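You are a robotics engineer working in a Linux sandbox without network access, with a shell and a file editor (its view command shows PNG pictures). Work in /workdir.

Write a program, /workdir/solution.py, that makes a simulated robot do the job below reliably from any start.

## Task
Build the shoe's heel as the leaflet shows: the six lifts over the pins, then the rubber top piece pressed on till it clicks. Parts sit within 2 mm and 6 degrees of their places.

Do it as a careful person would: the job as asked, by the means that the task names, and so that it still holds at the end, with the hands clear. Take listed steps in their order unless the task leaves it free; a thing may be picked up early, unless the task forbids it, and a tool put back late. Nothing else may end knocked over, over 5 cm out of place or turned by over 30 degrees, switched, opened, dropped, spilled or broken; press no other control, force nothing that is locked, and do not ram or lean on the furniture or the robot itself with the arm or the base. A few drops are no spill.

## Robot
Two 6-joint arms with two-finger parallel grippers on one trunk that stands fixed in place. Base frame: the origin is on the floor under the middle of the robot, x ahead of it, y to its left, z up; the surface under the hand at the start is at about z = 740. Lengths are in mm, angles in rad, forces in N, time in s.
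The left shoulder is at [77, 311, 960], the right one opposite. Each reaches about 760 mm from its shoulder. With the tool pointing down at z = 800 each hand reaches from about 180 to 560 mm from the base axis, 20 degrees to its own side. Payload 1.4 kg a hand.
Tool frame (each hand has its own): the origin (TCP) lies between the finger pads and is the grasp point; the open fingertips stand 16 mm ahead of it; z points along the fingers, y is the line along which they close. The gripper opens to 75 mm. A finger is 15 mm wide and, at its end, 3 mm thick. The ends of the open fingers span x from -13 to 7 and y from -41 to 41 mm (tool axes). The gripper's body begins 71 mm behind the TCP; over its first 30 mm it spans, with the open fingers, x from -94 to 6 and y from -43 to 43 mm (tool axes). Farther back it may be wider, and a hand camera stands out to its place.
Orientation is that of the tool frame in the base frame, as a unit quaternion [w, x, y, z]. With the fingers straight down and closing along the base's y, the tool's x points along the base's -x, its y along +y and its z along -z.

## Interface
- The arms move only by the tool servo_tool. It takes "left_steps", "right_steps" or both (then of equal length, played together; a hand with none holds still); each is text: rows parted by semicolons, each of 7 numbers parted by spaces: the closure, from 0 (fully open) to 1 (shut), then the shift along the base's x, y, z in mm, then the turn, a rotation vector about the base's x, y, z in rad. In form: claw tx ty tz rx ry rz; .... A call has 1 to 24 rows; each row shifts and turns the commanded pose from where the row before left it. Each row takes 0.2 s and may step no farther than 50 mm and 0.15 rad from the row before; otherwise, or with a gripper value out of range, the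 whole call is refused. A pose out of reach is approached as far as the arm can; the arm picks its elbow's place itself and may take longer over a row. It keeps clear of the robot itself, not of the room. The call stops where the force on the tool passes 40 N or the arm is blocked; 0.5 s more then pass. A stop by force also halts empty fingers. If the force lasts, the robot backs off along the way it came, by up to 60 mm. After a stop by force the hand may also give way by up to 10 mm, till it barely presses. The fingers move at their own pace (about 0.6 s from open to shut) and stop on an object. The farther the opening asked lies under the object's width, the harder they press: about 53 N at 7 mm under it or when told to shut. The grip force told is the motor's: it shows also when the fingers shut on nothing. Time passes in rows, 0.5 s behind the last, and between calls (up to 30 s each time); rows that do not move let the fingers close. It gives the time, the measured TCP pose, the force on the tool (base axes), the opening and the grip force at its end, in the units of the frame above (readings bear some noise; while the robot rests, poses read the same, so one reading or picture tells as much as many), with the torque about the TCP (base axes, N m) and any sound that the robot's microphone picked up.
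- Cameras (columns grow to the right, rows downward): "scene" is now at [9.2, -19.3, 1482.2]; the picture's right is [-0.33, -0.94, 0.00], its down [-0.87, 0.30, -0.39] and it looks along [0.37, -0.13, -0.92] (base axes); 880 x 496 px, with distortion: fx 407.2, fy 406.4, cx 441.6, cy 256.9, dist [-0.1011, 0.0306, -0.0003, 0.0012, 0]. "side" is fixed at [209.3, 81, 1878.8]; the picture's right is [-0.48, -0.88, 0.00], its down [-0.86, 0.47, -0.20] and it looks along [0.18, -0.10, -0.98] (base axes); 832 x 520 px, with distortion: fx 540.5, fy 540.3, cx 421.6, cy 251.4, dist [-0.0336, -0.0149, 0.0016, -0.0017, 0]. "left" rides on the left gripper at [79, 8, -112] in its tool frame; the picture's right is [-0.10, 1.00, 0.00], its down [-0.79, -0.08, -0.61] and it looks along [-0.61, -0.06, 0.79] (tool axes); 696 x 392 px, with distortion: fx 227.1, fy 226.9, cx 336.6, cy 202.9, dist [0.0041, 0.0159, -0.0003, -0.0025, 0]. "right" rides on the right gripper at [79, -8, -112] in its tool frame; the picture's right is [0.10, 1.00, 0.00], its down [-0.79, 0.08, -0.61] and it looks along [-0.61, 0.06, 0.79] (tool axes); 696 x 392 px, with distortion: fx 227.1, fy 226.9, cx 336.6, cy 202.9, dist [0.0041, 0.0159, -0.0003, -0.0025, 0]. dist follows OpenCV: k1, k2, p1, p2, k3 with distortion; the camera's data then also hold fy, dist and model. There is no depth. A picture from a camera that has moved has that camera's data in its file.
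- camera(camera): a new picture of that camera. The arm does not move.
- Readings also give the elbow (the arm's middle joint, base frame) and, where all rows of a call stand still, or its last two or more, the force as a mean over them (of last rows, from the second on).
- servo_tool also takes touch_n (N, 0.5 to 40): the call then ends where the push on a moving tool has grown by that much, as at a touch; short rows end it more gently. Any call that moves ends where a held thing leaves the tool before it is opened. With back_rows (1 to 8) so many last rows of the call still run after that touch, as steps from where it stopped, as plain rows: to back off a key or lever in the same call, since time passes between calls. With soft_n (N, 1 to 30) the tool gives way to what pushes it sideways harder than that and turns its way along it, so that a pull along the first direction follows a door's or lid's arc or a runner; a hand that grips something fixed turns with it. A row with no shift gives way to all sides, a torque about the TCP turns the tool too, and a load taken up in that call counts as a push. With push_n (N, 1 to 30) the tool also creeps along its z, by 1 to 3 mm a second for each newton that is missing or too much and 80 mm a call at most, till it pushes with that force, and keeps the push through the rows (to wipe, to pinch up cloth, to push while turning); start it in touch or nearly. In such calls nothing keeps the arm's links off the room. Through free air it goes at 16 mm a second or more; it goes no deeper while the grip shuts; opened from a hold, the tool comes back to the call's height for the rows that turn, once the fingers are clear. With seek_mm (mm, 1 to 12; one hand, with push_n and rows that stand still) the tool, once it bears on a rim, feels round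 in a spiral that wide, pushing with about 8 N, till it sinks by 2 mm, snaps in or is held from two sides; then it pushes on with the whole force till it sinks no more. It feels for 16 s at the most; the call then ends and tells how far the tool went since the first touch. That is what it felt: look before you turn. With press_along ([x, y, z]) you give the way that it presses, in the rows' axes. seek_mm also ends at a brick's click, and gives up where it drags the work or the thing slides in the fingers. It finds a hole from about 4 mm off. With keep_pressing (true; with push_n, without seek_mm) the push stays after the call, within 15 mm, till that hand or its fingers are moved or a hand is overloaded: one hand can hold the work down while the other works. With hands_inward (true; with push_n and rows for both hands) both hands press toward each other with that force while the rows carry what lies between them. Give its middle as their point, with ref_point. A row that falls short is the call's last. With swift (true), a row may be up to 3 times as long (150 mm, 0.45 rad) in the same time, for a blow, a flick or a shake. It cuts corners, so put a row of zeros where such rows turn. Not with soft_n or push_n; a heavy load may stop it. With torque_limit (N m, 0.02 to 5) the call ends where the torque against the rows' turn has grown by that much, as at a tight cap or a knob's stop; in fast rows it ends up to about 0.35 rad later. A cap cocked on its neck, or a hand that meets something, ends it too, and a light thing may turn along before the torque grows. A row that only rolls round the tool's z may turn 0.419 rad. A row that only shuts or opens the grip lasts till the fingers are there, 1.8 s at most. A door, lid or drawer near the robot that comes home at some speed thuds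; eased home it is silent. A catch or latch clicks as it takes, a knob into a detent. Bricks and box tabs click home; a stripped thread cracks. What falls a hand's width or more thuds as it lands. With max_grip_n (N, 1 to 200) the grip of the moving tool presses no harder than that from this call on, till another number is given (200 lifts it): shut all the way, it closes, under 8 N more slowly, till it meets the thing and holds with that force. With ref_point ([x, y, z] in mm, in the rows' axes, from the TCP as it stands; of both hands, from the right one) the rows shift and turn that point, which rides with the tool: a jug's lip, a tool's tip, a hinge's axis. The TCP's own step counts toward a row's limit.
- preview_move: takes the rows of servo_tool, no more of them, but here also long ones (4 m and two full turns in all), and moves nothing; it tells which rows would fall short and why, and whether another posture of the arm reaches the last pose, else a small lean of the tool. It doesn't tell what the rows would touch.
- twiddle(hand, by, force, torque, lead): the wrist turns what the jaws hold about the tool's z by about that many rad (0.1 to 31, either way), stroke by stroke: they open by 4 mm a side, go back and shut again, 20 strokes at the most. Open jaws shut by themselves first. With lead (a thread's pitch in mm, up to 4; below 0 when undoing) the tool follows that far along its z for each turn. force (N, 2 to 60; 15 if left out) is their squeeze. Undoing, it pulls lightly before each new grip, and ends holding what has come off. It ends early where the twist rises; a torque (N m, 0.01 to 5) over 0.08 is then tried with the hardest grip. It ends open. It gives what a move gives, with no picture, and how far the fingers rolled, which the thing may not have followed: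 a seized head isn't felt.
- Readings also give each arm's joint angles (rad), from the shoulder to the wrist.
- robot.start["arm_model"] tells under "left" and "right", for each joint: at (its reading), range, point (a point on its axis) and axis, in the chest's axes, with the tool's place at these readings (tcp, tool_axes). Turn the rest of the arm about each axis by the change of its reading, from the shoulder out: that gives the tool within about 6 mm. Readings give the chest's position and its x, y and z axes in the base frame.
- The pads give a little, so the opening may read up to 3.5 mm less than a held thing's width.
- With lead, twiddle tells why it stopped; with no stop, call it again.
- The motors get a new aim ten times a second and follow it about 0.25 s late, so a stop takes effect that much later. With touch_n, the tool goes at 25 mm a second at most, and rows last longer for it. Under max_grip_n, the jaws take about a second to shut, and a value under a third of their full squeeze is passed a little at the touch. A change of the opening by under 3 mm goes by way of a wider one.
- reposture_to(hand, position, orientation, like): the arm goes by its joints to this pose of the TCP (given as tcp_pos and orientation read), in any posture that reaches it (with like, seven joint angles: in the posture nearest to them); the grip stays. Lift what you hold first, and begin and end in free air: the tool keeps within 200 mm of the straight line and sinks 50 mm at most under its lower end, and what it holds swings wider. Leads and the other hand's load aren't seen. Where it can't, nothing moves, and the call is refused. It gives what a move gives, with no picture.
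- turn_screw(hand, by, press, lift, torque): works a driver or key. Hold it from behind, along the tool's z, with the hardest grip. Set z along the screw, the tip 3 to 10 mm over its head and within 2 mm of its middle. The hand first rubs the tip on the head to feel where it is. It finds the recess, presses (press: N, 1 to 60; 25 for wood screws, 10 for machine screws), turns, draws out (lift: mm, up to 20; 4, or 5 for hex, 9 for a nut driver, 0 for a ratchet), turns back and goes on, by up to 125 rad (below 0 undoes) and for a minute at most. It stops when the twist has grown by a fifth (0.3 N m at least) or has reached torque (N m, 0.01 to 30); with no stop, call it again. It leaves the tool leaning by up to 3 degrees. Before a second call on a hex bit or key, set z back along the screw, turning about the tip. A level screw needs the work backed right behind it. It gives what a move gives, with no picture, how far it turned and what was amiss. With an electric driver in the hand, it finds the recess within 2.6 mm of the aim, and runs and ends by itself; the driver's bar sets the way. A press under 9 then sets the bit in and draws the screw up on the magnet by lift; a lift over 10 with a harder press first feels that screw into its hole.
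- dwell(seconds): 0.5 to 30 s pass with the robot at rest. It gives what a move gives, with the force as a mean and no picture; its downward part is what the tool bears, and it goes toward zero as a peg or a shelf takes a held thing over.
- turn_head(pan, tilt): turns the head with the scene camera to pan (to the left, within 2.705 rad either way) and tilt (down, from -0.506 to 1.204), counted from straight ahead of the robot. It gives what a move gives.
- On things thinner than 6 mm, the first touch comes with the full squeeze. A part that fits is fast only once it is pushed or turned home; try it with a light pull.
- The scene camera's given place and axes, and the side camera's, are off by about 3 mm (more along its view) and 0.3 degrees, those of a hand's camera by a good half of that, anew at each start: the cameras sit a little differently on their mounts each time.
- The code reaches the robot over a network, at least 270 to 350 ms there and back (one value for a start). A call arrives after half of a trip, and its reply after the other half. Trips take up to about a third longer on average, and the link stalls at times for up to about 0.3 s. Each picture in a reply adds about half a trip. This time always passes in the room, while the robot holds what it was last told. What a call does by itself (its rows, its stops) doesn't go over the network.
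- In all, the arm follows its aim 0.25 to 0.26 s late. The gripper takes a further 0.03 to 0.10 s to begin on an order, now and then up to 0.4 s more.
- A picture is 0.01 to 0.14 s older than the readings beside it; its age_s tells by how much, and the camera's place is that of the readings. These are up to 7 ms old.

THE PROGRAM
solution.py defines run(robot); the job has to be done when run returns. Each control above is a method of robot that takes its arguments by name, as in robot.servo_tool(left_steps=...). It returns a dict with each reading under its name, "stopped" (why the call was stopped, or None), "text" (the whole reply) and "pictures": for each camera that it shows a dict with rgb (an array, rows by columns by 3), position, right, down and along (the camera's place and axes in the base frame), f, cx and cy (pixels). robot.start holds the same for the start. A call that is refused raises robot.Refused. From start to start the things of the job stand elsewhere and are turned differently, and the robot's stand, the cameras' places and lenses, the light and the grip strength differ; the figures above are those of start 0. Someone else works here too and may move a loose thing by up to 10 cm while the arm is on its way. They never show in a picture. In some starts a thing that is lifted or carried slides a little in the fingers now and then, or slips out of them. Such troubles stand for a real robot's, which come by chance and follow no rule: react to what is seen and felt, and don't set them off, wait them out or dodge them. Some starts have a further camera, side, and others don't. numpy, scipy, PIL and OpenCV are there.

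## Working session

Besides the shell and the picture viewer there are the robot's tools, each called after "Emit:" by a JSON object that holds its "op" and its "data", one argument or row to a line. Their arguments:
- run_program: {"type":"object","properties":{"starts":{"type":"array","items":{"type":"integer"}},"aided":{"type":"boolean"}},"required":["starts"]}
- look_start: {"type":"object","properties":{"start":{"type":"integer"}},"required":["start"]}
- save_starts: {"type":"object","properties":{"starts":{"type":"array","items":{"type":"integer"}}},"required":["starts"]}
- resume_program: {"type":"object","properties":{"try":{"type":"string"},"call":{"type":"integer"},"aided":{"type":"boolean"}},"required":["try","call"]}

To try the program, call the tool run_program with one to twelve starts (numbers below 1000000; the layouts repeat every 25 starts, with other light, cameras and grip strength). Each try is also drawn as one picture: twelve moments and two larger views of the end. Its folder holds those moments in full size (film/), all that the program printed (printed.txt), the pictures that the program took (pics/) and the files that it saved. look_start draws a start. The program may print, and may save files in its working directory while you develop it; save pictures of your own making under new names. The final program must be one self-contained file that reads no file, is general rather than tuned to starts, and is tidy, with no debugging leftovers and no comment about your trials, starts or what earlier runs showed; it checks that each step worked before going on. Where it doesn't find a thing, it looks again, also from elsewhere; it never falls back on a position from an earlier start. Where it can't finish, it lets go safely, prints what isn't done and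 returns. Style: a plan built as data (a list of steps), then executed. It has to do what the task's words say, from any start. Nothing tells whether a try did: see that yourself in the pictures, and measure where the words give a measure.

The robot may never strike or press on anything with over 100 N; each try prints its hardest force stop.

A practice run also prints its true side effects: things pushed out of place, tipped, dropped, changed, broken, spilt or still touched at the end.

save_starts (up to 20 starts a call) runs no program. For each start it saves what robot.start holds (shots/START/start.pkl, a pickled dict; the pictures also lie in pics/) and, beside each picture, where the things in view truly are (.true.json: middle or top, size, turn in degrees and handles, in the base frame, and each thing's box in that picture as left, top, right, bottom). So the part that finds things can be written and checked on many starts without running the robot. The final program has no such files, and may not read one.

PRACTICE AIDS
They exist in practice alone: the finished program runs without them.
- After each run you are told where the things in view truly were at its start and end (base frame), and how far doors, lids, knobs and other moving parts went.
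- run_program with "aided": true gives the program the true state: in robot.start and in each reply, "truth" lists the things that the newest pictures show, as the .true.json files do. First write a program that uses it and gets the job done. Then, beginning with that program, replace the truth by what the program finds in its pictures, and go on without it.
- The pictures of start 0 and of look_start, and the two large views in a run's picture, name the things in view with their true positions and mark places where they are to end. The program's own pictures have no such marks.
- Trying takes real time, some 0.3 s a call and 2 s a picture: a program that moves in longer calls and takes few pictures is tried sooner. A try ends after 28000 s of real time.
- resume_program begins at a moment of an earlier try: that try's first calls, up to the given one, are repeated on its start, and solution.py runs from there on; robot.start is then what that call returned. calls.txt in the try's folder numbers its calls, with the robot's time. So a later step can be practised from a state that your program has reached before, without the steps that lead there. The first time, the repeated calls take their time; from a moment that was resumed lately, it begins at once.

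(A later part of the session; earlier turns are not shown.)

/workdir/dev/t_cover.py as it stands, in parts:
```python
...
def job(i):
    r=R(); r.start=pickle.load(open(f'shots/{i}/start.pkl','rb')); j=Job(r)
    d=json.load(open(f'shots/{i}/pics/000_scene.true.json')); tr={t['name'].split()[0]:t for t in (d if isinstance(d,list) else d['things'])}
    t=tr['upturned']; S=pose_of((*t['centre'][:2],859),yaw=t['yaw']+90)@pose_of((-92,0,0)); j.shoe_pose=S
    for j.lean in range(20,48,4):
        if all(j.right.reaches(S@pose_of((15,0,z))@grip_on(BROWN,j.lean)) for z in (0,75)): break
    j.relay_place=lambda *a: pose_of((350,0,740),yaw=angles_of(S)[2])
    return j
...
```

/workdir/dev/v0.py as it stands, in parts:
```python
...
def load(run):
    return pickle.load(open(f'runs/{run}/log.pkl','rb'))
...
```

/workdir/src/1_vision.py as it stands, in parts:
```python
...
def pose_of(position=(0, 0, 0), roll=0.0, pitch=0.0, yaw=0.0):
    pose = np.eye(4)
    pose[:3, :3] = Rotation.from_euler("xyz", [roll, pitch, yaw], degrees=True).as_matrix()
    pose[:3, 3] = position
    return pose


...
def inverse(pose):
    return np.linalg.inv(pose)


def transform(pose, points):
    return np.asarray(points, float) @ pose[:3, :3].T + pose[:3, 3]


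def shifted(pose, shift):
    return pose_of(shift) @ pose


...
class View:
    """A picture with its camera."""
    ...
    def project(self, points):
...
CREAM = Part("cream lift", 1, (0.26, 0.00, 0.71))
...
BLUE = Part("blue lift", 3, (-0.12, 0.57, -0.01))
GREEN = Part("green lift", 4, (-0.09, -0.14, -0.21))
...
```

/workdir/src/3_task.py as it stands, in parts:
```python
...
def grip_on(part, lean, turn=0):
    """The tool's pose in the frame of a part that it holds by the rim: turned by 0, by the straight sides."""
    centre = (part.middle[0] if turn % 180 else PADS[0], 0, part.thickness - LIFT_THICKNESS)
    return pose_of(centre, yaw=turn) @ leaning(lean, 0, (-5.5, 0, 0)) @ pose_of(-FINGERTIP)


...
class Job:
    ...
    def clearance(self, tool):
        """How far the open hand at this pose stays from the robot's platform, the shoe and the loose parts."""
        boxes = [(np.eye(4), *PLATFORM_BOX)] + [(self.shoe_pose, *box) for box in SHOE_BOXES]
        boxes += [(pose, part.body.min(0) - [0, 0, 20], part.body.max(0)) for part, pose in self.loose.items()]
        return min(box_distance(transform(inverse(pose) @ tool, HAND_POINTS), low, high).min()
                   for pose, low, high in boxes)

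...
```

Emit:
{"op": "run_program", "data": {
  "starts": [2,3,112,113,114,115,104,105,106,107,108,109],
  "aided": true
}}

```text
start 2: the program ran to its end; ended at 818 s after 388 calls; force stops 0; side effects: none; picture: runs/018_start2/film.png
truly, at the start (base frame, mm): upturned shoe middle [574.0, -13.0, 820.0], turned -91.0 degrees; brown heel lift middle [518.0, -376.0, 761.0], turned -96.0 degrees; cream heel lift middle [450.0, 258.0, 761.0], turned -88.0 degrees; red heel lift middle [453.0, -264.0, 761.0], turned -89.0 degrees; blue heel lift middle [563.0, 191.0, 761.0], turned -81.0 degrees; green heel lift middle [474.0, 170.0, 761.0], turned -66.0 degrees; orange heel lift middle [545.0, -288.0, 761.0], turned -113.0 degrees; rubber top piece middle [544.0, 281.0, 762.0], turned -76.0 degrees; heel lift board middle [505.0, 224.0, 749.0], turned -76.0 degrees; heel lift board middle [485.0, -320.0, 749.0], turned -104.0 degrees
truly, at the end (base frame, mm): upturned shoe middle [574.0, -13.0, 820.0], turned -91.0 degrees; brown heel lift middle [483.0, -11.0, 861.0], turned -92.0 degrees; cream heel lift middle [483.0, -11.0, 867.0], turned -91.0 degrees; red heel lift middle [484.0, -11.0, 873.0], turned -91.0 degrees; blue heel lift middle [485.0, -11.0, 879.0], turned -91.0 degrees; green heel lift middle [486.0, -11.0, 885.0], turned -91.0 degrees; orange heel lift middle [487.0, -11.0, 891.0], turned -91.0 degrees; rubber top piece middle [488.0, -11.0, 899.0], turned -91.0 degrees; heel lift board middle [485.0, -320.0, 749.0], turned -104.0 degrees; cream tray middle [383.0, 735.0, 757.0], turned -90.0 degrees; heel lift board middle [505.0, 224.0, 749.0], turned -76.0 degrees
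FAULT lay cre [402. -80.] -1
   OFF AIM [ -5.59   5.65 -13.16   0.02   0.02  -0.01]
FAULT lay blu [384.  79.] 10
FAULT lay gre [282.  73.] -1
Setback: the green lift is not where it was seen
   OFF AIM [-8.89  6.23 -8.78  0.03  0.03 -0.01]
FAULT lay rub [396. -77.] -1
end: calls 388 t 817.4

start 3: the program ran to its end; ended at 999 s after 520 calls; force stops 0; side effects: none; picture: runs/018_start3/film.png
truly, at the start (base frame, mm): upturned shoe middle [582.0, -55.0, 820.0], turned -96.0 degrees; brown heel lift middle [530.0, -351.0, 761.0], turned -79.0 degrees; cream heel lift middle [455.0, 262.0, 761.0], turned -97.0 degrees; red heel lift middle [436.0, -262.0, 761.0], turned -72.0 degrees; blue heel lift middle [556.0, 178.0, 761.0], turned -90.0 degrees; green heel lift middle [465.0, 172.0, 761.0], turned -75.0 degrees; orange heel lift middle [530.0, -259.0, 761.0], turned -96.0 degrees; rubber top piece middle [551.0, 270.0, 762.0], turned -85.0 degrees; cream tray middle [383.0, 735.0, 757.0], turned -90.0 degrees; heel lift board middle [482.0, -307.0, 749.0], turned -87.0 degrees; heel lift board middle [504.0, 220.0, 749.0], turned -85.0 degrees
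truly, at the end (base frame, mm): upturned shoe middle [582.0, -55.0, 820.0], turned -96.0 degrees; brown heel lift middle [491.0, -46.0, 861.0], turned -95.0 degrees; cream heel lift middle [492.0, -46.0, 867.0], turned -95.0 degrees; red heel lift middle [492.0, -46.0, 873.0], turned -95.0 degrees; blue heel lift middle [493.0, -46.0, 879.0], turned 85.0 degrees; green heel lift middle [495.0, -46.0, 885.0], turned -95.0 degrees; orange heel lift middle [496.0, -46.0, 891.0], turned -95.0 degrees; rubber top piece middle [496.0, -46.0, 899.0], turned -96.0 degrees; heel lift board middle [482.0, -307.0, 749.0], turned -87.0 degrees; cream tray middle [383.0, 735.0, 757.0], turned -90.0 degrees; heel lift board middle [504.0, 220.0, 749.0], turned -85.0 degrees
FAULT bro thread 4 right [497. -45. 928.]
Setback: injected slip
FAULT cre carry 12 right [421. -34. 933.]
Setback: injected slip
FAULT red carry 5 right [ 437. -259.  828.]
Setback: injected slip
FAULT blu carry 16 right [489. -44. 936.]
Setback: injected slip
FAULT gre feel_for_holes 2 right [497. -46. 919.]
Setback: injected slip
Setback: the green lift is not on the pins
FAULT ora carry 2 right [ 531. -257.  795.]
Setback: injected slip
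FAULT rub feel_for_holes 11 right [498. -46. 926.]
Setback: injected slip
Setback: the rubber top piece is out of reach
end: calls 520 t 998.7

start 112: the program ran to its end; ended at 708 s after 337 calls; force stops 0; side effects: none; picture: runs/018_start112/film.png
truly, at the start (base frame, mm): upturned shoe middle [563.0, -56.0, 820.0], turned -72.0 degrees; brown heel lift middle [536.0, -385.0, 761.0], turned -83.0 degrees; cream heel lift middle [454.0, 273.0, 761.0], turned -103.0 degrees; red heel lift middle [448.0, -291.0, 761.0], turned -76.0 degrees; blue heel lift middle [547.0, 180.0, 761.0], turned -96.0 degrees; green heel lift middle [456.0, 181.0, 761.0], turned -81.0 degrees; orange heel lift middle [542.0, -294.0, 761.0], turned -100.0 degrees; rubber top piece middle [551.0, 272.0, 762.0], turned -91.0 degrees; heel lift board middle [491.0, -338.0, 749.0], turned -91.0 degrees; cream tray middle [383.0, 735.0, 757.0], turned -90.0 degrees; heel lift board middle [499.0, 226.0, 749.0], turned -91.0 degrees
truly, at the end (base frame, mm): upturned shoe middle [563.0, -56.0, 820.0], turned -72.0 degrees; brown heel lift middle [475.0, -84.0, 861.0], turned -72.0 degrees; cream heel lift middle [476.0, -84.0, 867.0], turned -72.0 degrees; red heel lift middle [477.0, -84.0, 873.0], turned -72.0 degrees; blue heel lift middle [478.0, -84.0, 879.0], turned -73.0 degrees; green heel lift middle [479.0, -83.0, 885.0], turned -71.0 degrees; orange heel lift middle [480.0, -83.0, 891.0], turned -72.0 degrees; rubber top piece middle [480.0, -83.0, 899.0], turned -72.0 degrees; heel lift board middle [491.0, -338.0, 749.0], turned -91.0 degrees; cream tray middle [383.0, 735.0, 757.0], turned -90.0 degrees; heel lift board middle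 [499.0, 226.0, 749.0], turned -91.0 degrees
FAULT lay cre [414.  63.] 18
Setback: the right arm stopped: stopped in row 4 (right hand): the held thing left the tool; the commanded pose is now the measured one
Setback: the right arm stopped: stopped in row 4 (right hand): the held thing left the tool; the commanded pose is now the measured one
   OFF AIM [ -4.2   -4.61 -10.98  -0.02   0.02   0.  ]
FAULT lay blu [343.  69.] -8
FAULT lay gre [440.  18.] 18
FAULT lay rub [401.  51.] 18
end: calls 337 t 707.3

start 113: the program ran to its end; ended at 659 s after 324 calls; force stops 0; side effects: none; picture: runs/018_start113/film.png
truly, at the start (base frame, mm): upturned shoe middle [584.0, -49.0, 820.0], turned -83.0 degrees; brown heel lift middle [539.0, -376.0, 761.0], turned -79.0 degrees; cream heel lift middle [449.0, 274.0, 761.0], turned -100.0 degrees; red heel lift middle [444.0, -288.0, 761.0], turned -72.0 degrees; blue heel lift middle [546.0, 186.0, 761.0], turned -93.0 degrees; green heel lift middle [455.0, 183.0, 761.0], turned -78.0 degrees; orange heel lift middle [538.0, -285.0, 761.0], turned -96.0 degrees; rubber top piece middle [545.0, 278.0, 762.0], turned -88.0 degrees; heel lift board middle [490.0, -333.0, 749.0], turned -87.0 degrees; cream tray middle [383.0, 735.0, 757.0], turned -90.0 degrees; heel lift board middle [496.0, 230.0, 749.0], turned -88.0 degrees
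truly, at the end (base frame, mm): upturned shoe middle [584.0, -49.0, 820.0], turned -83.0 degrees; brown heel lift middle [493.0, -61.0, 861.0], turned -83.0 degrees; cream heel lift middle [493.0, -60.0, 867.0], turned -83.0 degrees; red heel lift middle [494.0, -61.0, 873.0], turned -82.0 degrees; blue heel lift middle [495.0, -60.0, 879.0], turned -82.0 degrees; green heel lift middle [496.0, -60.0, 885.0], turned -82.0 degrees; orange heel lift middle [497.0, -60.0, 891.0], turned -82.0 degrees; rubber top piece middle [498.0, -60.0, 899.0], turned -83.0 degrees; heel lift board middle [490.0, -333.0, 749.0], turned -87.0 degrees; cream tray middle [383.0, 735.0, 757.0], turned -90.0 degrees; heel lift board middle [496.0, 230.0, 749.0], turned -88.0 degrees
FAULT lay cre [397.  73.] 7
FAULT lay blu [341.  76.] -3
FAULT lay gre [410.  53.] 7
FAULT lay rub [396.  57.] 13
end: calls 324 t 658.3

start 114: the program ran to its end; ended at 781 s after 380 calls; force stops 0; side effects: none; picture: runs/018_start114/film.png
truly, at the start (base frame, mm): upturned shoe middle [578.0, -46.0, 820.0], turned -86.0 degrees; brown heel lift middle [536.0, -317.0, 761.0], turned -71.0 degrees; cream heel lift middle [460.0, 269.0, 761.0], turned -102.0 degrees; red heel lift middle [430.0, -243.0, 761.0], turned -64.0 degrees; blue heel lift middle [555.0, 178.0, 761.0], turned -95.0 degrees; green heel lift middle [464.0, 178.0, 761.0], turned -80.0 degrees; orange heel lift middle [523.0, -226.0, 761.0], turned -88.0 degrees; rubber top piece middle [557.0, 270.0, 762.0], turned -90.0 degrees; heel lift board middle [482.0, -280.0, 749.0], turned -79.0 degrees; cream tray middle [383.0, 735.0, 757.0], turned -90.0 degrees; heel lift board middle [506.0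, 224.0, 749.0], turned -90.0 degrees
truly, at the end (base frame, mm): upturned shoe middle [578.0, -46.0, 820.0], turned -86.0 degrees; brown heel lift middle [487.0, -53.0, 861.0], turned -84.0 degrees; cream heel lift middle [488.0, -53.0, 867.0], turned -83.0 degrees; red heel lift middle [489.0, -53.0, 873.0], turned -83.0 degrees; blue heel lift middle [489.0, -53.0, 879.0], turned -83.0 degrees; green heel lift middle [491.0, -54.0, 885.0], turned -86.0 degrees; orange heel lift middle [491.0, -53.0, 891.0], turned -85.0 degrees; rubber top piece middle [492.0, -53.0, 899.0], turned -85.0 degrees; heel lift board middle [482.0, -280.0, 749.0], turned -79.0 degrees; cream tray middle [383.0, 735.0, 757.0], turned -90.0 degrees; heel lift board middle [506.0, 224.0, 749.0], turned -90.0 degrees
FAULT lay cre [316.  91.] 4
FAULT lay blu [287. -31.] 5
FAULT lay gre [399. -52.] 4
   OFF AIM [ 2.73 -6.29 11.37 -0.02 -0.02 -0.  ]
   OFF AIM [ -2.5    7.3  -15.4    0.03   0.02   0.  ]
FAULT lay rub [405. -64.] 25
end: calls 380 t 780.7

start 115: the program ran to its end; ended at 649 s after 324 calls; force stops 0; side effects: none; picture: runs/018_start115/film.png
truly, at the start (base frame, mm): upturned shoe middle [582.0, -42.0, 820.0], turned -105.0 degrees; brown heel lift middle [548.0, -352.0, 761.0], turned -66.0 degrees; cream heel lift middle [444.0, 270.0, 761.0], turned -94.0 degrees; red heel lift middle [435.0, -289.0, 761.0], turned -59.0 degrees; blue heel lift middle [550.0, 193.0, 761.0], turned -87.0 degrees; green heel lift middle [459.0, 180.0, 761.0], turned -72.0 degrees; orange heel lift middle [526.0, -263.0, 761.0], turned -83.0 degrees; rubber top piece middle [539.0, 284.0, 762.0], turned -82.0 degrees; heel lift board middle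 [490.0, -321.0, 749.0], turned -74.0 degrees; cream tray middle [383.0, 735.0, 757.0], turned -90.0 degrees; heel lift board middle [495.0, 231.0, 749.0], turned -82.0 degrees
truly, at the end (base frame, mm): upturned shoe middle [582.0, -42.0, 820.0], turned -105.0 degrees; brown heel lift middle [494.0, -18.0, 861.0], turned -105.0 degrees; cream heel lift middle [495.0, -19.0, 867.0], turned -105.0 degrees; red heel lift middle [496.0, -19.0, 873.0], turned -104.0 degrees; blue heel lift middle [496.0, -20.0, 879.0], turned -104.0 degrees; green heel lift middle [497.0, -20.0, 885.0], turned -104.0 degrees; orange heel lift middle [498.0, -19.0, 891.0], turned -104.0 degrees; rubber top piece middle [498.0, -20.0, 899.0], turned -104.0 degrees; heel lift board middle [490.0, -321.0, 749.0], turned -74.0 degrees; cream tray middle [383.0, 735.0, 757.0], turned -90.0 degrees; heel lift board middle [495.0, 231.0, 749.0], turned -82.0 degrees
FAULT lay cre [400. -49.] -14
FAULT lay blu [408.  45.] -14
FAULT lay gre [398.  81.] -14
FAULT lay rub [380. -64.] -14
end: calls 324 t 648.6

start 104: the program ran to its end; ended at 658 s after 319 calls; force stops 0; side effects: none; picture: runs/018_start104/film.png
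truly, at the start (base frame, mm): upturned shoe middle [571.0, -61.0, 820.0], turned -96.0 degrees; brown heel lift middle [559.0, -366.0, 761.0], turned -66.0 degrees; cream heel lift middle [460.0, 273.0, 761.0], turned -108.0 degrees; red heel lift middle [446.0, -302.0, 761.0], turned -59.0 degrees; blue heel lift middle [544.0, 172.0, 761.0], turned -101.0 degrees; green heel lift middle [453.0, 182.0, 761.0], turned -86.0 degrees; orange heel lift middle [537.0, -277.0, 761.0], turned -83.0 degrees; rubber top piece middle [556.0, 263.0, 762.0], turned -96.0 degrees; heel lift board middle [502.0, -335.0, 749.0], turned -74.0 degrees; cream tray middle [383.0, 735.0, 757.0], turned -90.0 degrees; heel lift board middle [500.0, 223.0, 749.0], turned -96.0 degrees
truly, at the end (base frame, mm): upturned shoe middle [571.0, -61.0, 820.0], turned -96.0 degrees; brown heel lift middle [480.0, -51.0, 861.0], turned -96.0 degrees; cream heel lift middle [480.0, -52.0, 867.0], turned -96.0 degrees; red heel lift middle [482.0, -51.0, 873.0], turned -96.0 degrees; blue heel lift middle [482.0, -52.0, 879.0], turned -95.0 degrees; green heel lift middle [483.0, -52.0, 885.0], turned -96.0 degrees; orange heel lift middle [484.0, -52.0, 891.0], turned -96.0 degrees; rubber top piece middle [485.0, -52.0, 899.0], turned -96.0 degrees; heel lift board middle [502.0, -335.0, 749.0], turned -74.0 degrees; cream tray middle [383.0, 735.0, 757.0], turned -90.0 degrees; heel lift board middle [500.0, 223.0, 749.0], turned -96.0 degrees
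FAULT lay cre [371.  87.] -6
FAULT lay blu [339. -90.] -54
FAULT lay gre [412.  37.] -15
FAULT lay rub [357. -61.] -6
end: calls 319 t 658.2

start 105: the program ran to its end; ended at 278 s after 152 calls; force stops 0; side effects: none; picture: runs/018_start105/film.png
truly, at the start (base frame, mm): upturned shoe middle [595.0, -27.0, 820.0], turned -90.0 degrees; brown heel lift middle [578.0, -372.0, 761.0], turned -74.0 degrees; cream heel lift middle [484.0, 277.0, 761.0], turned -95.0 degrees; red heel lift middle [475.0, -294.0, 761.0], turned -67.0 degrees; blue heel lift middle [588.0, 197.0, 761.0], turned -88.0 degrees; green heel lift middle [497.0, 187.0, 761.0], turned -73.0 degrees; orange heel lift middle [569.0, -281.0, 761.0], turned -91.0 degrees; rubber top piece middle [579.0, 289.0, 762.0], turned -83.0 degrees; cream tray middle [433.0, 735.0, 757.0], turned -90.0 degrees
truly, at the end (base frame, mm): upturned shoe middle [595.0, -27.0, 820.0], turned -90.0 degrees; brown heel lift middle [502.0, -35.0, 887.0], turned 8.0 degrees; cream heel lift middle [484.0, 277.0, 761.0], turned -95.0 degrees; red heel lift middle [475.0, -294.0, 761.0], turned -67.0 degrees; blue heel lift middle [588.0, 197.0, 761.0], turned -88.0 degrees; green heel lift middle [497.0, 187.0, 761.0], turned -73.0 degrees; orange heel lift middle [569.0, -281.0, 761.0], turned -91.0 degrees; rubber top piece middle [579.0, 289.0, 762.0], turned -83.0 degrees; heel lift board middle [526.0, -333.0, 749.0], turned -82.0 degrees; cream tray middle [433.0, 735.0, 757.0], turned -90.0 degrees; heel lift board middle [534.0, 237.0, 749.0], turned -83.0 degrees
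FAULT bro feel_for_holes 1 right [508. -31. 919.]
Setback: injected slip
Setback: the brown lift is not to be seen
Setback: the brown lift is not to be seen
Setback: the brown lift is not to be seen
Setback: the brown lift is not to be seen
Setback: the brown lift is not to be seen
Setback: the brown lift is not to be seen
Setback: the brown lift is not to be seen
Not done: brown lift, cream lift, red lift, blue lift, green lift, orange lift, rubber top piece
end: calls 152 t 278.0

start 106: the program ran to its end; ended at 759 s after 367 calls; force stops 0; side effects: none; picture: runs/018_start106/film.png
truly, at the start (base frame, mm): upturned shoe middle [579.0, -32.0, 820.0], turned -88.0 degrees; brown heel lift middle [546.0, -350.0, 761.0], turned -67.0 degrees; cream heel lift middle [462.0, 259.0, 761.0], turned -108.0 degrees; red heel lift middle [435.0, -284.0, 761.0], turned -60.0 degrees; blue heel lift middle [545.0, 157.0, 761.0], turned -101.0 degrees; green heel lift middle [455.0, 168.0, 761.0], turned -86.0 degrees; orange heel lift middle [527.0, -261.0, 761.0], turned -84.0 degrees; rubber top piece middle [558.0, 248.0, 762.0], turned -96.0 degrees; heel lift board middle [502.0, 208.0, 749.0], turned -96.0 degrees; heel lift board middle [490.0, -318.0, 749.0], turned -75.0 degrees
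truly, at the end (base frame, mm): upturned shoe middle [579.0, -32.0, 820.0], turned -88.0 degrees; brown heel lift middle [488.0, -35.0, 861.0], turned -88.0 degrees; cream heel lift middle [488.0, -35.0, 867.0], turned -88.0 degrees; red heel lift middle [489.0, -35.0, 873.0], turned -88.0 degrees; blue heel lift middle [490.0, -35.0, 879.0], turned -88.0 degrees; green heel lift middle [490.0, -35.0, 885.0], turned -88.0 degrees; orange heel lift middle [492.0, -35.0, 891.0], turned -88.0 degrees; rubber top piece middle [492.0, -35.0, 899.0], turned -87.0 degrees; heel lift board middle [490.0, -318.0, 749.0], turned -75.0 degrees; cream tray middle [383.0, 735.0, 757.0], turned -90.0 degrees; heel lift board middle [502.0, 209.0, 749.0], turned -97.0 degrees
FAULT lay cre [407.  78.] 2
FAULT lay blu [322.  65.] -10
FAULT lay gre [409. -64.] 2
FAULT lay rub [266.  12.] 2
Setback: the rubber top piece is not where it was seen
end: calls 367 t 758.8

start 107: the program ran to its end; ended at 805 s after 381 calls; force stops 0; side effects: none; picture: runs/018_start107/film.png
truly, at the start (base frame, mm): upturned shoe middle [585.0, -38.0, 820.0], turned -88.0 degrees; brown heel lift middle [544.0, -360.0, 761.0], turned -74.0 degrees; cream heel lift middle [471.0, 271.0, 761.0], turned -104.0 degrees; red heel lift middle [442.0, -280.0, 761.0], turned -67.0 degrees; blue heel lift middle [562.0, 176.0, 761.0], turned -97.0 degrees; green heel lift middle [471.0, 180.0, 761.0], turned -82.0 degrees; orange heel lift middle [536.0, -269.0, 761.0], turned -91.0 degrees; rubber top piece middle [567.0, 268.0, 762.0], turned -92.0 degrees; heel lift board middle [492.0, -321.0, 749.0], turned -82.0 degrees; cream tray middle [383.0, 735.0, 757.0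], turned -90.0 degrees
truly, at the end (base frame, mm): upturned shoe middle [585.0, -38.0, 820.0], turned -88.0 degrees; brown heel lift middle [494.0, -41.0, 861.0], turned -88.0 degrees; cream heel lift middle [495.0, -41.0, 867.0], turned -88.0 degrees; red heel lift middle [496.0, -41.0, 873.0], turned -88.0 degrees; blue heel lift middle [497.0, -41.0, 879.0], turned -88.0 degrees; green heel lift middle [498.0, -41.0, 885.0], turned -88.0 degrees; orange heel lift middle [498.0, -41.0, 891.0], turned -88.0 degrees; rubber top piece middle [499.0, -41.0, 899.0], turned -87.0 degrees; heel lift board middle [492.0, -321.0, 749.0], turned -82.0 degrees; cream tray middle [383.0, 735.0, 757.0], turned -90.0 degrees; heel lift board middle [515.0, 224.0, 749.0], turned -92.0 degrees
FAULT lay cre [401.  44.] 2
FAULT lay blu [414.  69.] 2
FAULT lay gre [315. -77.] -24
   OFF AIM [ -2.5    5.55 -10.78   0.02   0.01  -0.  ]
FAULT lay rub [386. -52.] -28
end: calls 381 t 804.7

start 108: the program ran to its end; ended at 515 s after 248 calls; force stops 0; side effects: none; picture: runs/018_start108/film.png
truly, at the start (base frame, mm): upturned shoe middle [582.0, -35.0, 820.0], turned -99.0 degrees; brown heel lift middle [525.0, -346.0, 761.0], turned -81.0 degrees; cream heel lift middle [434.0, 285.0, 761.0], turned -97.0 degrees; red heel lift middle [434.0, -255.0, 761.0], turned -74.0 degrees; blue heel lift middle [536.0, 201.0, 761.0], turned -90.0 degrees; green heel lift middle [445.0, 194.0, 761.0], turned -75.0 degrees; orange heel lift middle [528.0, -255.0, 761.0], turned -98.0 degrees; rubber top piece middle [530.0, 294.0, 762.0], turned -85.0 degrees; heel lift board middle [483.0, 243.0, 749.0], turned -85.0 degrees; heel lift board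 middle [478.0, -301.0, 749.0], turned -89.0 degrees
truly, at the end (base frame, mm): upturned shoe middle [582.0, -35.0, 820.0], turned -99.0 degrees; brown heel lift middle [492.0, -20.0, 861.0], turned -99.0 degrees; cream heel lift middle [493.0, -20.0, 867.0], turned -102.0 degrees; red heel lift middle [494.0, -20.0, 873.0], turned -102.0 degrees; blue heel lift middle [431.0, 33.0, 743.0], turned -101.0 degrees; green heel lift middle [445.0, 194.0, 761.0], turned -75.0 degrees; orange heel lift middle [528.0, -255.0, 761.0], turned -98.0 degrees; rubber top piece middle [530.0, 294.0, 762.0], turned -85.0 degrees; heel lift board middle [478.0, -301.0, 749.0], turned -89.0 degrees; cream tray middle [383.0, 735.0, 757.0], turned -90.0 degrees; heel lift board middle [483.0, 243.0, 749.0], turned -85.0 degrees
FAULT lay cre [408.  21.] -9
FAULT lay blu [423.  30.] -9
Setback: something is in the right hand's way
Setback: something is in the right hand's way
   OFF AIM [ 6.08 -2.97  9.96 -0.01 -0.01 -0.01]
Setback: something is in the right hand's way
   OFF AIM [ -4.87   1.63 -15.3   -0.     0.02   0.01]
Setback: something is in the right hand's way
   OFF AIM [ 5.19 -1.8  11.32  0.01 -0.01 -0.01]
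Setback: something is in the right hand's way
   OFF AIM [ -3.     0.63 -13.6   -0.     0.01   0.  ]
Setback: something is in the right hand's way
Setback: something is in the right hand's way
Setback: something is in the right hand's way
Not done: blue lift, green lift, orange lift, rubber top piece
end: calls 248 t 515.1

start 109: the program ran to its end; ended at 690 s after 326 calls; force stops 0; side effects: none; picture: runs/018_start109/film.png
truly, at the start (base frame, mm): upturned shoe middle [573.0, -60.0, 820.0], turned -88.0 degrees; brown heel lift middle [546.0, -338.0, 761.0], turned -74.0 degrees; cream heel lift middle [468.0, 287.0, 761.0], turned -103.0 degrees; red heel lift middle [444.0, -258.0, 761.0], turned -67.0 degrees; blue heel lift middle [560.0, 193.0, 761.0], turned -96.0 degrees; green heel lift middle [469.0, 196.0, 761.0], turned -81.0 degrees; orange heel lift middle [538.0, -247.0, 761.0], turned -91.0 degrees; rubber top piece middle [564.0, 286.0, 762.0], turned -91.0 degrees; heel lift board middle [494.0, -299.0, 749.0], turned -82.0 degrees; cream tray middle [383.0, 735.0, 757.0], turned -90.0 degrees; heel lift board middle [512.0, 241.0, 749.0], turned -91.0 degrees
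truly, at the end (base frame, mm): upturned shoe middle [573.0, -60.0, 820.0], turned -88.0 degrees; brown heel lift middle [481.0, -63.0, 861.0], turned -87.0 degrees; cream heel lift middle [482.0, -64.0, 867.0], turned -87.0 degrees; red heel lift middle [483.0, -64.0, 873.0], turned -87.0 degrees; blue heel lift middle [484.0, -64.0, 879.0], turned -87.0 degrees; green heel lift middle [484.0, -64.0, 885.0], turned -87.0 degrees; orange heel lift middle [486.0, -63.0, 891.0], turned -87.0 degrees; rubber top piece middle [486.0, -63.0, 899.0], turned -87.0 degrees; heel lift board middle [494.0, -299.0, 749.0], turned -82.0 degrees; cream tray middle [383.0, 735.0, 757.0], turned -90.0 degrees; heel lift board middle [512.0, 241.0, 749.0], turned -91.0 degrees
FAULT lay cre [292.  33.] 2
FAULT lay blu [365.  93.] 2
FAULT lay gre [406.  39.] -56
FAULT lay rub [396.  56.] 8
end: calls 326 t 689.8
```

```bash
cd /workdir; export OMP_NUM_THREADS=1 OPENBLAS_NUM_THREADS=1; grep -A32 "^FAULT lay blu" runs/018_start108/out.txt | cut -c1-170; echo ------; grep -A42 "^FAULT lay cre" runs/018_start112/out.txt | cut -c1-170; echo -----; grep -B8 -A2 "OFF AIM" runs/018_start114/out.txt | cut -c1-170
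```

```text
FAULT lay blu [423.  30.] -9
  sight left [535.04 195.4  762.24] [-2.3 -1.3  1.8] 0.85 true [536.0, 201.0, 761.0] 0 0
  sight left [533.96 196.29 762.4 ] [-2.3 -1.4  1.7] 0.83 true [536.0, 201.0, 761.0] 0 0
   settle [0.09 0.75 1.46]
   settle [-0.41 -0.15  0.06]
  put down [426.78  26.52 745.69] [-0.8 -0.9 -9.3]
locate blue lift [424.47  30.27 758.  ] [  0.   0. -10.] [0.8] true [431.0, 33.0, 743.0] -11 0
relay [(np.float64(-26.165017094635488), 'right', array([180.,  36., 180.]), False)]
  sight right [425.47  44.03 743.37] [ 1.9  0.7 -9.5] 0.91 true [431.0, 33.0, 743.0] -11 0
  sight right [425.9   42.73 742.96] [ 1.9  0.9 -9.8] 0.73 true [431.0, 33.0, 743.0] -11 0
   settle [ 9.19 -2.32 18.31]
Setback: something is in the right hand's way
== free_hands None call 145
== find_shoe blue lift call 150
shoe [497.86 -21.26 859.69] [-0.3 -1.5 -9.5] 0.88
== fetch blue lift call 152
locate blue lift [424.47  30.27 758.  ] [  0.   0. -10.] [0.8] true [431.0, 33.0, 743.0] -11 0
relay [(np.float64(-26.165017094635488), 'right', array([180.,  36., 180.]), False)]
  sight right [425.48  44.12 743.84] [ 1.9  0.8 -9.6] 0.91 true [431.0, 33.0, 743.0] -11 0
  sight right [425.89  42.83 743.02] [ 1.8  0.9 -9.7] 0.75 true [431.0, 33.0, 743.0] -11 0
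   settle [ 9.99 -3.63 18.75]
Setback: something is in the right hand's way
== free_hands None call 159
== find_shoe blue lift call 164
shoe [497.6  -21.19 860.08] [-0.2 -1.5 -9.6] 0.88
== fetch blue lift call 166
locate blue lift [424.47  30.27 758.  ] [  0.   0. -10.] [0.8] true [431.0, 33.0, 743.0] -11 0
relay [(np.float64(-26.165017094635488), 'right', array([180.,  36., 180.]), False)]
  sight right [425.54  43.97 743.71] [ 1.9  0.8 -9.7] 0.91 true [431.0, 33.0, 743.0] -11 0
   OFF AIM [ 6.08 -2.97  9.96 -0.01 -0.01 -0.01]
  sight right [426.14  42.63 743.08] [ 2.1  1.  -9.4] 0.70 true [431.0, 33.0, 743.0] -11 0
   settle [10.93  1.33 17.9 ]
Setback: something is in the right hand's way
------
FAULT lay cre [414.  63.] 18
  sight left [456.5  270.45 757.41] [ -0.7  -0.1 -14.3] 0.85 true [454.0, 273.0, 761.0] -13 0
  sight left [456.49 271.05 757.03] [ -0.8  -0.1 -14.3] 0.69 true [454.0, 273.0, 761.0] -13 0
   settle [-0.13 -0.49 -0.07]
  put down [413.17  62.75 739.84] [-0.3 -0.  17.7]
locate cream lift [408.14  64.05 758.  ] [ 0.  0. 20.] [0.88] true [414.0, 65.0, 743.0] 19 0
  sight right [411.48  83.79 748.1 ] [ 3.8  3.8 13.5] 0.81 true [414.0, 65.0, 743.0] 19 0
  sight right [412.31  78.85 747.02] [ 4.5  3.6 13.9] 0.74 true [414.0, 65.0, 743.0] 19 0
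   settle [ 1.68 -1.73  1.03]
   settle [2.58 1.57 3.43]
   settle [ 0.28  0.27 -0.17]
== carry cream lift call 67
Setback: the right arm stopped: stopped in row 4 (right hand): the held thing left the tool; the commanded pose is now the measured one
== free_hands None call 68
== find_shoe cream lift call 73
shoe [477.35 -84.94 860.7 ] [ 0.3  0.6 17.6] 0.85
== fetch cream lift call 75
locate cream lift [404.14  62.04 758.  ] [ 0.  0. 15.] [0.87] true [411.0, 64.0, 743.0] 17 0
  sight right [408.3   82.26 747.57] [ 4.2  4.  12.3] 0.82 true [411.0, 64.0, 743.0] 17 0
  sight right [408.43  77.19 746.36] [ 4.9  3.7 12.5] 0.74 true [411.0, 64.0, 743.0] 17 0
   settle [1.42 0.61 0.9 ]
   settle [0.92 0.41 0.5 ]
   settle [-0.58  0.01  0.6 ]
== carry cream lift call 85
Setback: the right arm stopped: stopped in row 4 (right hand): the held thing left the tool; the commanded pose is now the measured one
== free_hands None call 86
== find_shoe cream lift call 91
shoe [477.77 -85.07 859.99] [ 0.3  0.6 17.7] 0.84
== fetch cream lift call 93
locate cream lift [410.14  62.04 758.  ] [ 0.  0. 15.] [0.87] true [417.0, 64.0, 743.0] 14 0
  sight right [414.44  83.07 747.91] [3.7 4.1 8.6] 0.80 true [417.0, 64.0, 743.0] 14 0
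  sight right [414.26  77.81 745.25] [ 4.8 -0.7  8.6] 0.74 true [417.0, 64.0, 743.0] 14 0
   settle [2.1  1.45 1.81]
   settle [1.   0.85 1.71]
   settle [1.2  0.55 1.81]
   settle [1.   0.95 2.11]
== carry cream lift call 104
   OFF AIM [ -4.2   -4.61 -10.98  -0.02   0.02   0.  ]
  hold 54.5 [-1.57  1.81  2.01] [ 0.1 -0.1  0.5] 0.78 tip [ 7.86 -0.93 -0.01]
  heel [475.3  -72.15 866.17] [ 4.2 -1.9 13.3] 0.65
  rel [-1.45  0.53 23.46] [ 0.3 -3.   0.7] true [473.0, -82.0, 927.0] 19 3
== thread cream lift call 108
   settle [1.06 1.75 3.17]
-----
== fetch green lift call 205
locate green lift [463.64 181.58 758.  ] [ 0.  0. 10.] [0.72] true [464.0, 178.0, 761.0] 10 0
relay [(10, 'left', array([180.,  30., 180.]), '[398.93 -52.11 740.  ] [0.  0.  4.4]')]
FAULT lay gre [399. -52.] 4
  sight left [462.67 172.8  761.98] [ 0.3 -1.   9. ] 0.82 true [464.0, 178.0, 761.0] 10 0
  sight left [461.65 171.96 762.  ] [ 0.3 -1.3  9.2] 0.82 true [464.0, 178.0, 761.0] 10 0
   settle [-1.01  0.99 -1.32]
   settle [ 0.29  0.09 -0.62]
   OFF AIM [ 2.73 -6.29 11.37 -0.02 -0.02 -0.  ]
  put down [403.02 -60.24 751.27] [-1.  -1.8  4.3]
   OFF AIM [ -2.5    7.3  -15.4    0.03   0.02   0.  ]
locate green lift [397.61 -44.21 758.  ] [0. 0. 5.] [0.75] true [409.0, -50.0, 743.0] 5 0
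relay [(20, 'left', array([180.,  40., 180.]), '[350.   0. 740.] [0.  0.  4.4]')]
```

```bash
cd /workdir; export OMP_NUM_THREADS=1 OPENBLAS_NUM_THREADS=1; cat > tmp/q.py <<'E'
__name__='x'; exec(open('dev/t_cover.py').read())
j=job(3)
for name,S,P,part,lean,off in (('108',pose_of((493,-20,858),yaw=-9),pose_of((432,33,740),yaw=-11),BLUE,36,(10,-3,18)),
   ('114',pose_of((488,-53,858),yaw=4),pose_of((408,-50,740),yaw=5),GREEN,30,(0,0,11)),
   ('016_3',pose_of((492,-46,858),yaw=-6),pose_of((413,-34,740),yaw=-6),CREAM,28,(5,5,8))):
    j.shoe_pose=S; T=shifted(P@grip_on(part,lean),off); print(name,j.clearance(P@grip_on(part,lean)),j.clearance(T))
    for label,pts in (('near pin tip',[(-12,0,40)]),('stack back top',[(-31+1.7*(part.layer-1),0,6*part.layer)]),('stack back-left top',[(-21,21,6*part.layer)]),('sole back',[(-31,0,0)])):
        print('   ',label,transform(inverse(T)@S,pts)[0].round())
E
python tmp/q.py
cat > tmp/q2.py <<'E'
exec(open('dev/dv.py').read())
L=pickle.load(open('runs/018_start108/log.pkl','rb'))
r=L[0][2]
ims=[]
if 'side' in r['pictures']:
    v=View(r['pictures']['side']); x,y=v.project(np.array([260,-460,1080.])).astype(int); print(x,y)
import glob
print(sorted(glob.glob('runs/018_start108/film/*')))
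E
python tmp/q2.py
```

```text
108 1.511778745352224 -7.82609683051497
    near pin tip [-110.  -40.  -72.]
    stack back top [-84. -40. -64.]
    stack back-left top [-89. -19. -60.]
    sole back [-71. -40. -51.]
114 -1.6270391294808348 -1.6270391294808348
    near pin tip [-121.  -10.  -80.]
    stack back top [-101.  -10.  -73.]
    stack back-left top [-105.   11.  -71.]
    sole back [-84.  -9. -55.]
016_3 -5.512109623073755 -9.96207678357679
    near pin tip [-115.   -9.  -89.]
    stack back top [-82.  -9. -68.]
    stack back-left top [-91.  12. -63.]
    sole back [-79.  -9. -63.]
252 -35
['runs/018_start108/film/00_0s.png', 'runs/018_start108/film/01_33s.png', 'runs/018_start108/film/02_80s.png', 'runs/018_start108/film/03_123s.png', 'runs/018_start108/film/04_171s.png', 'runs/018_start108/film/05_251s.png', 'runs/018_start108/film/06_314s.png', 'runs/018_start108/film/07_381s.png', 'runs/018_start108/film/08_409s.png', 'runs/018_start108/film/09_436s.png', 'runs/018_start108/film/10_489s.png', 'runs/018_start108/film/11_515s.png']
```

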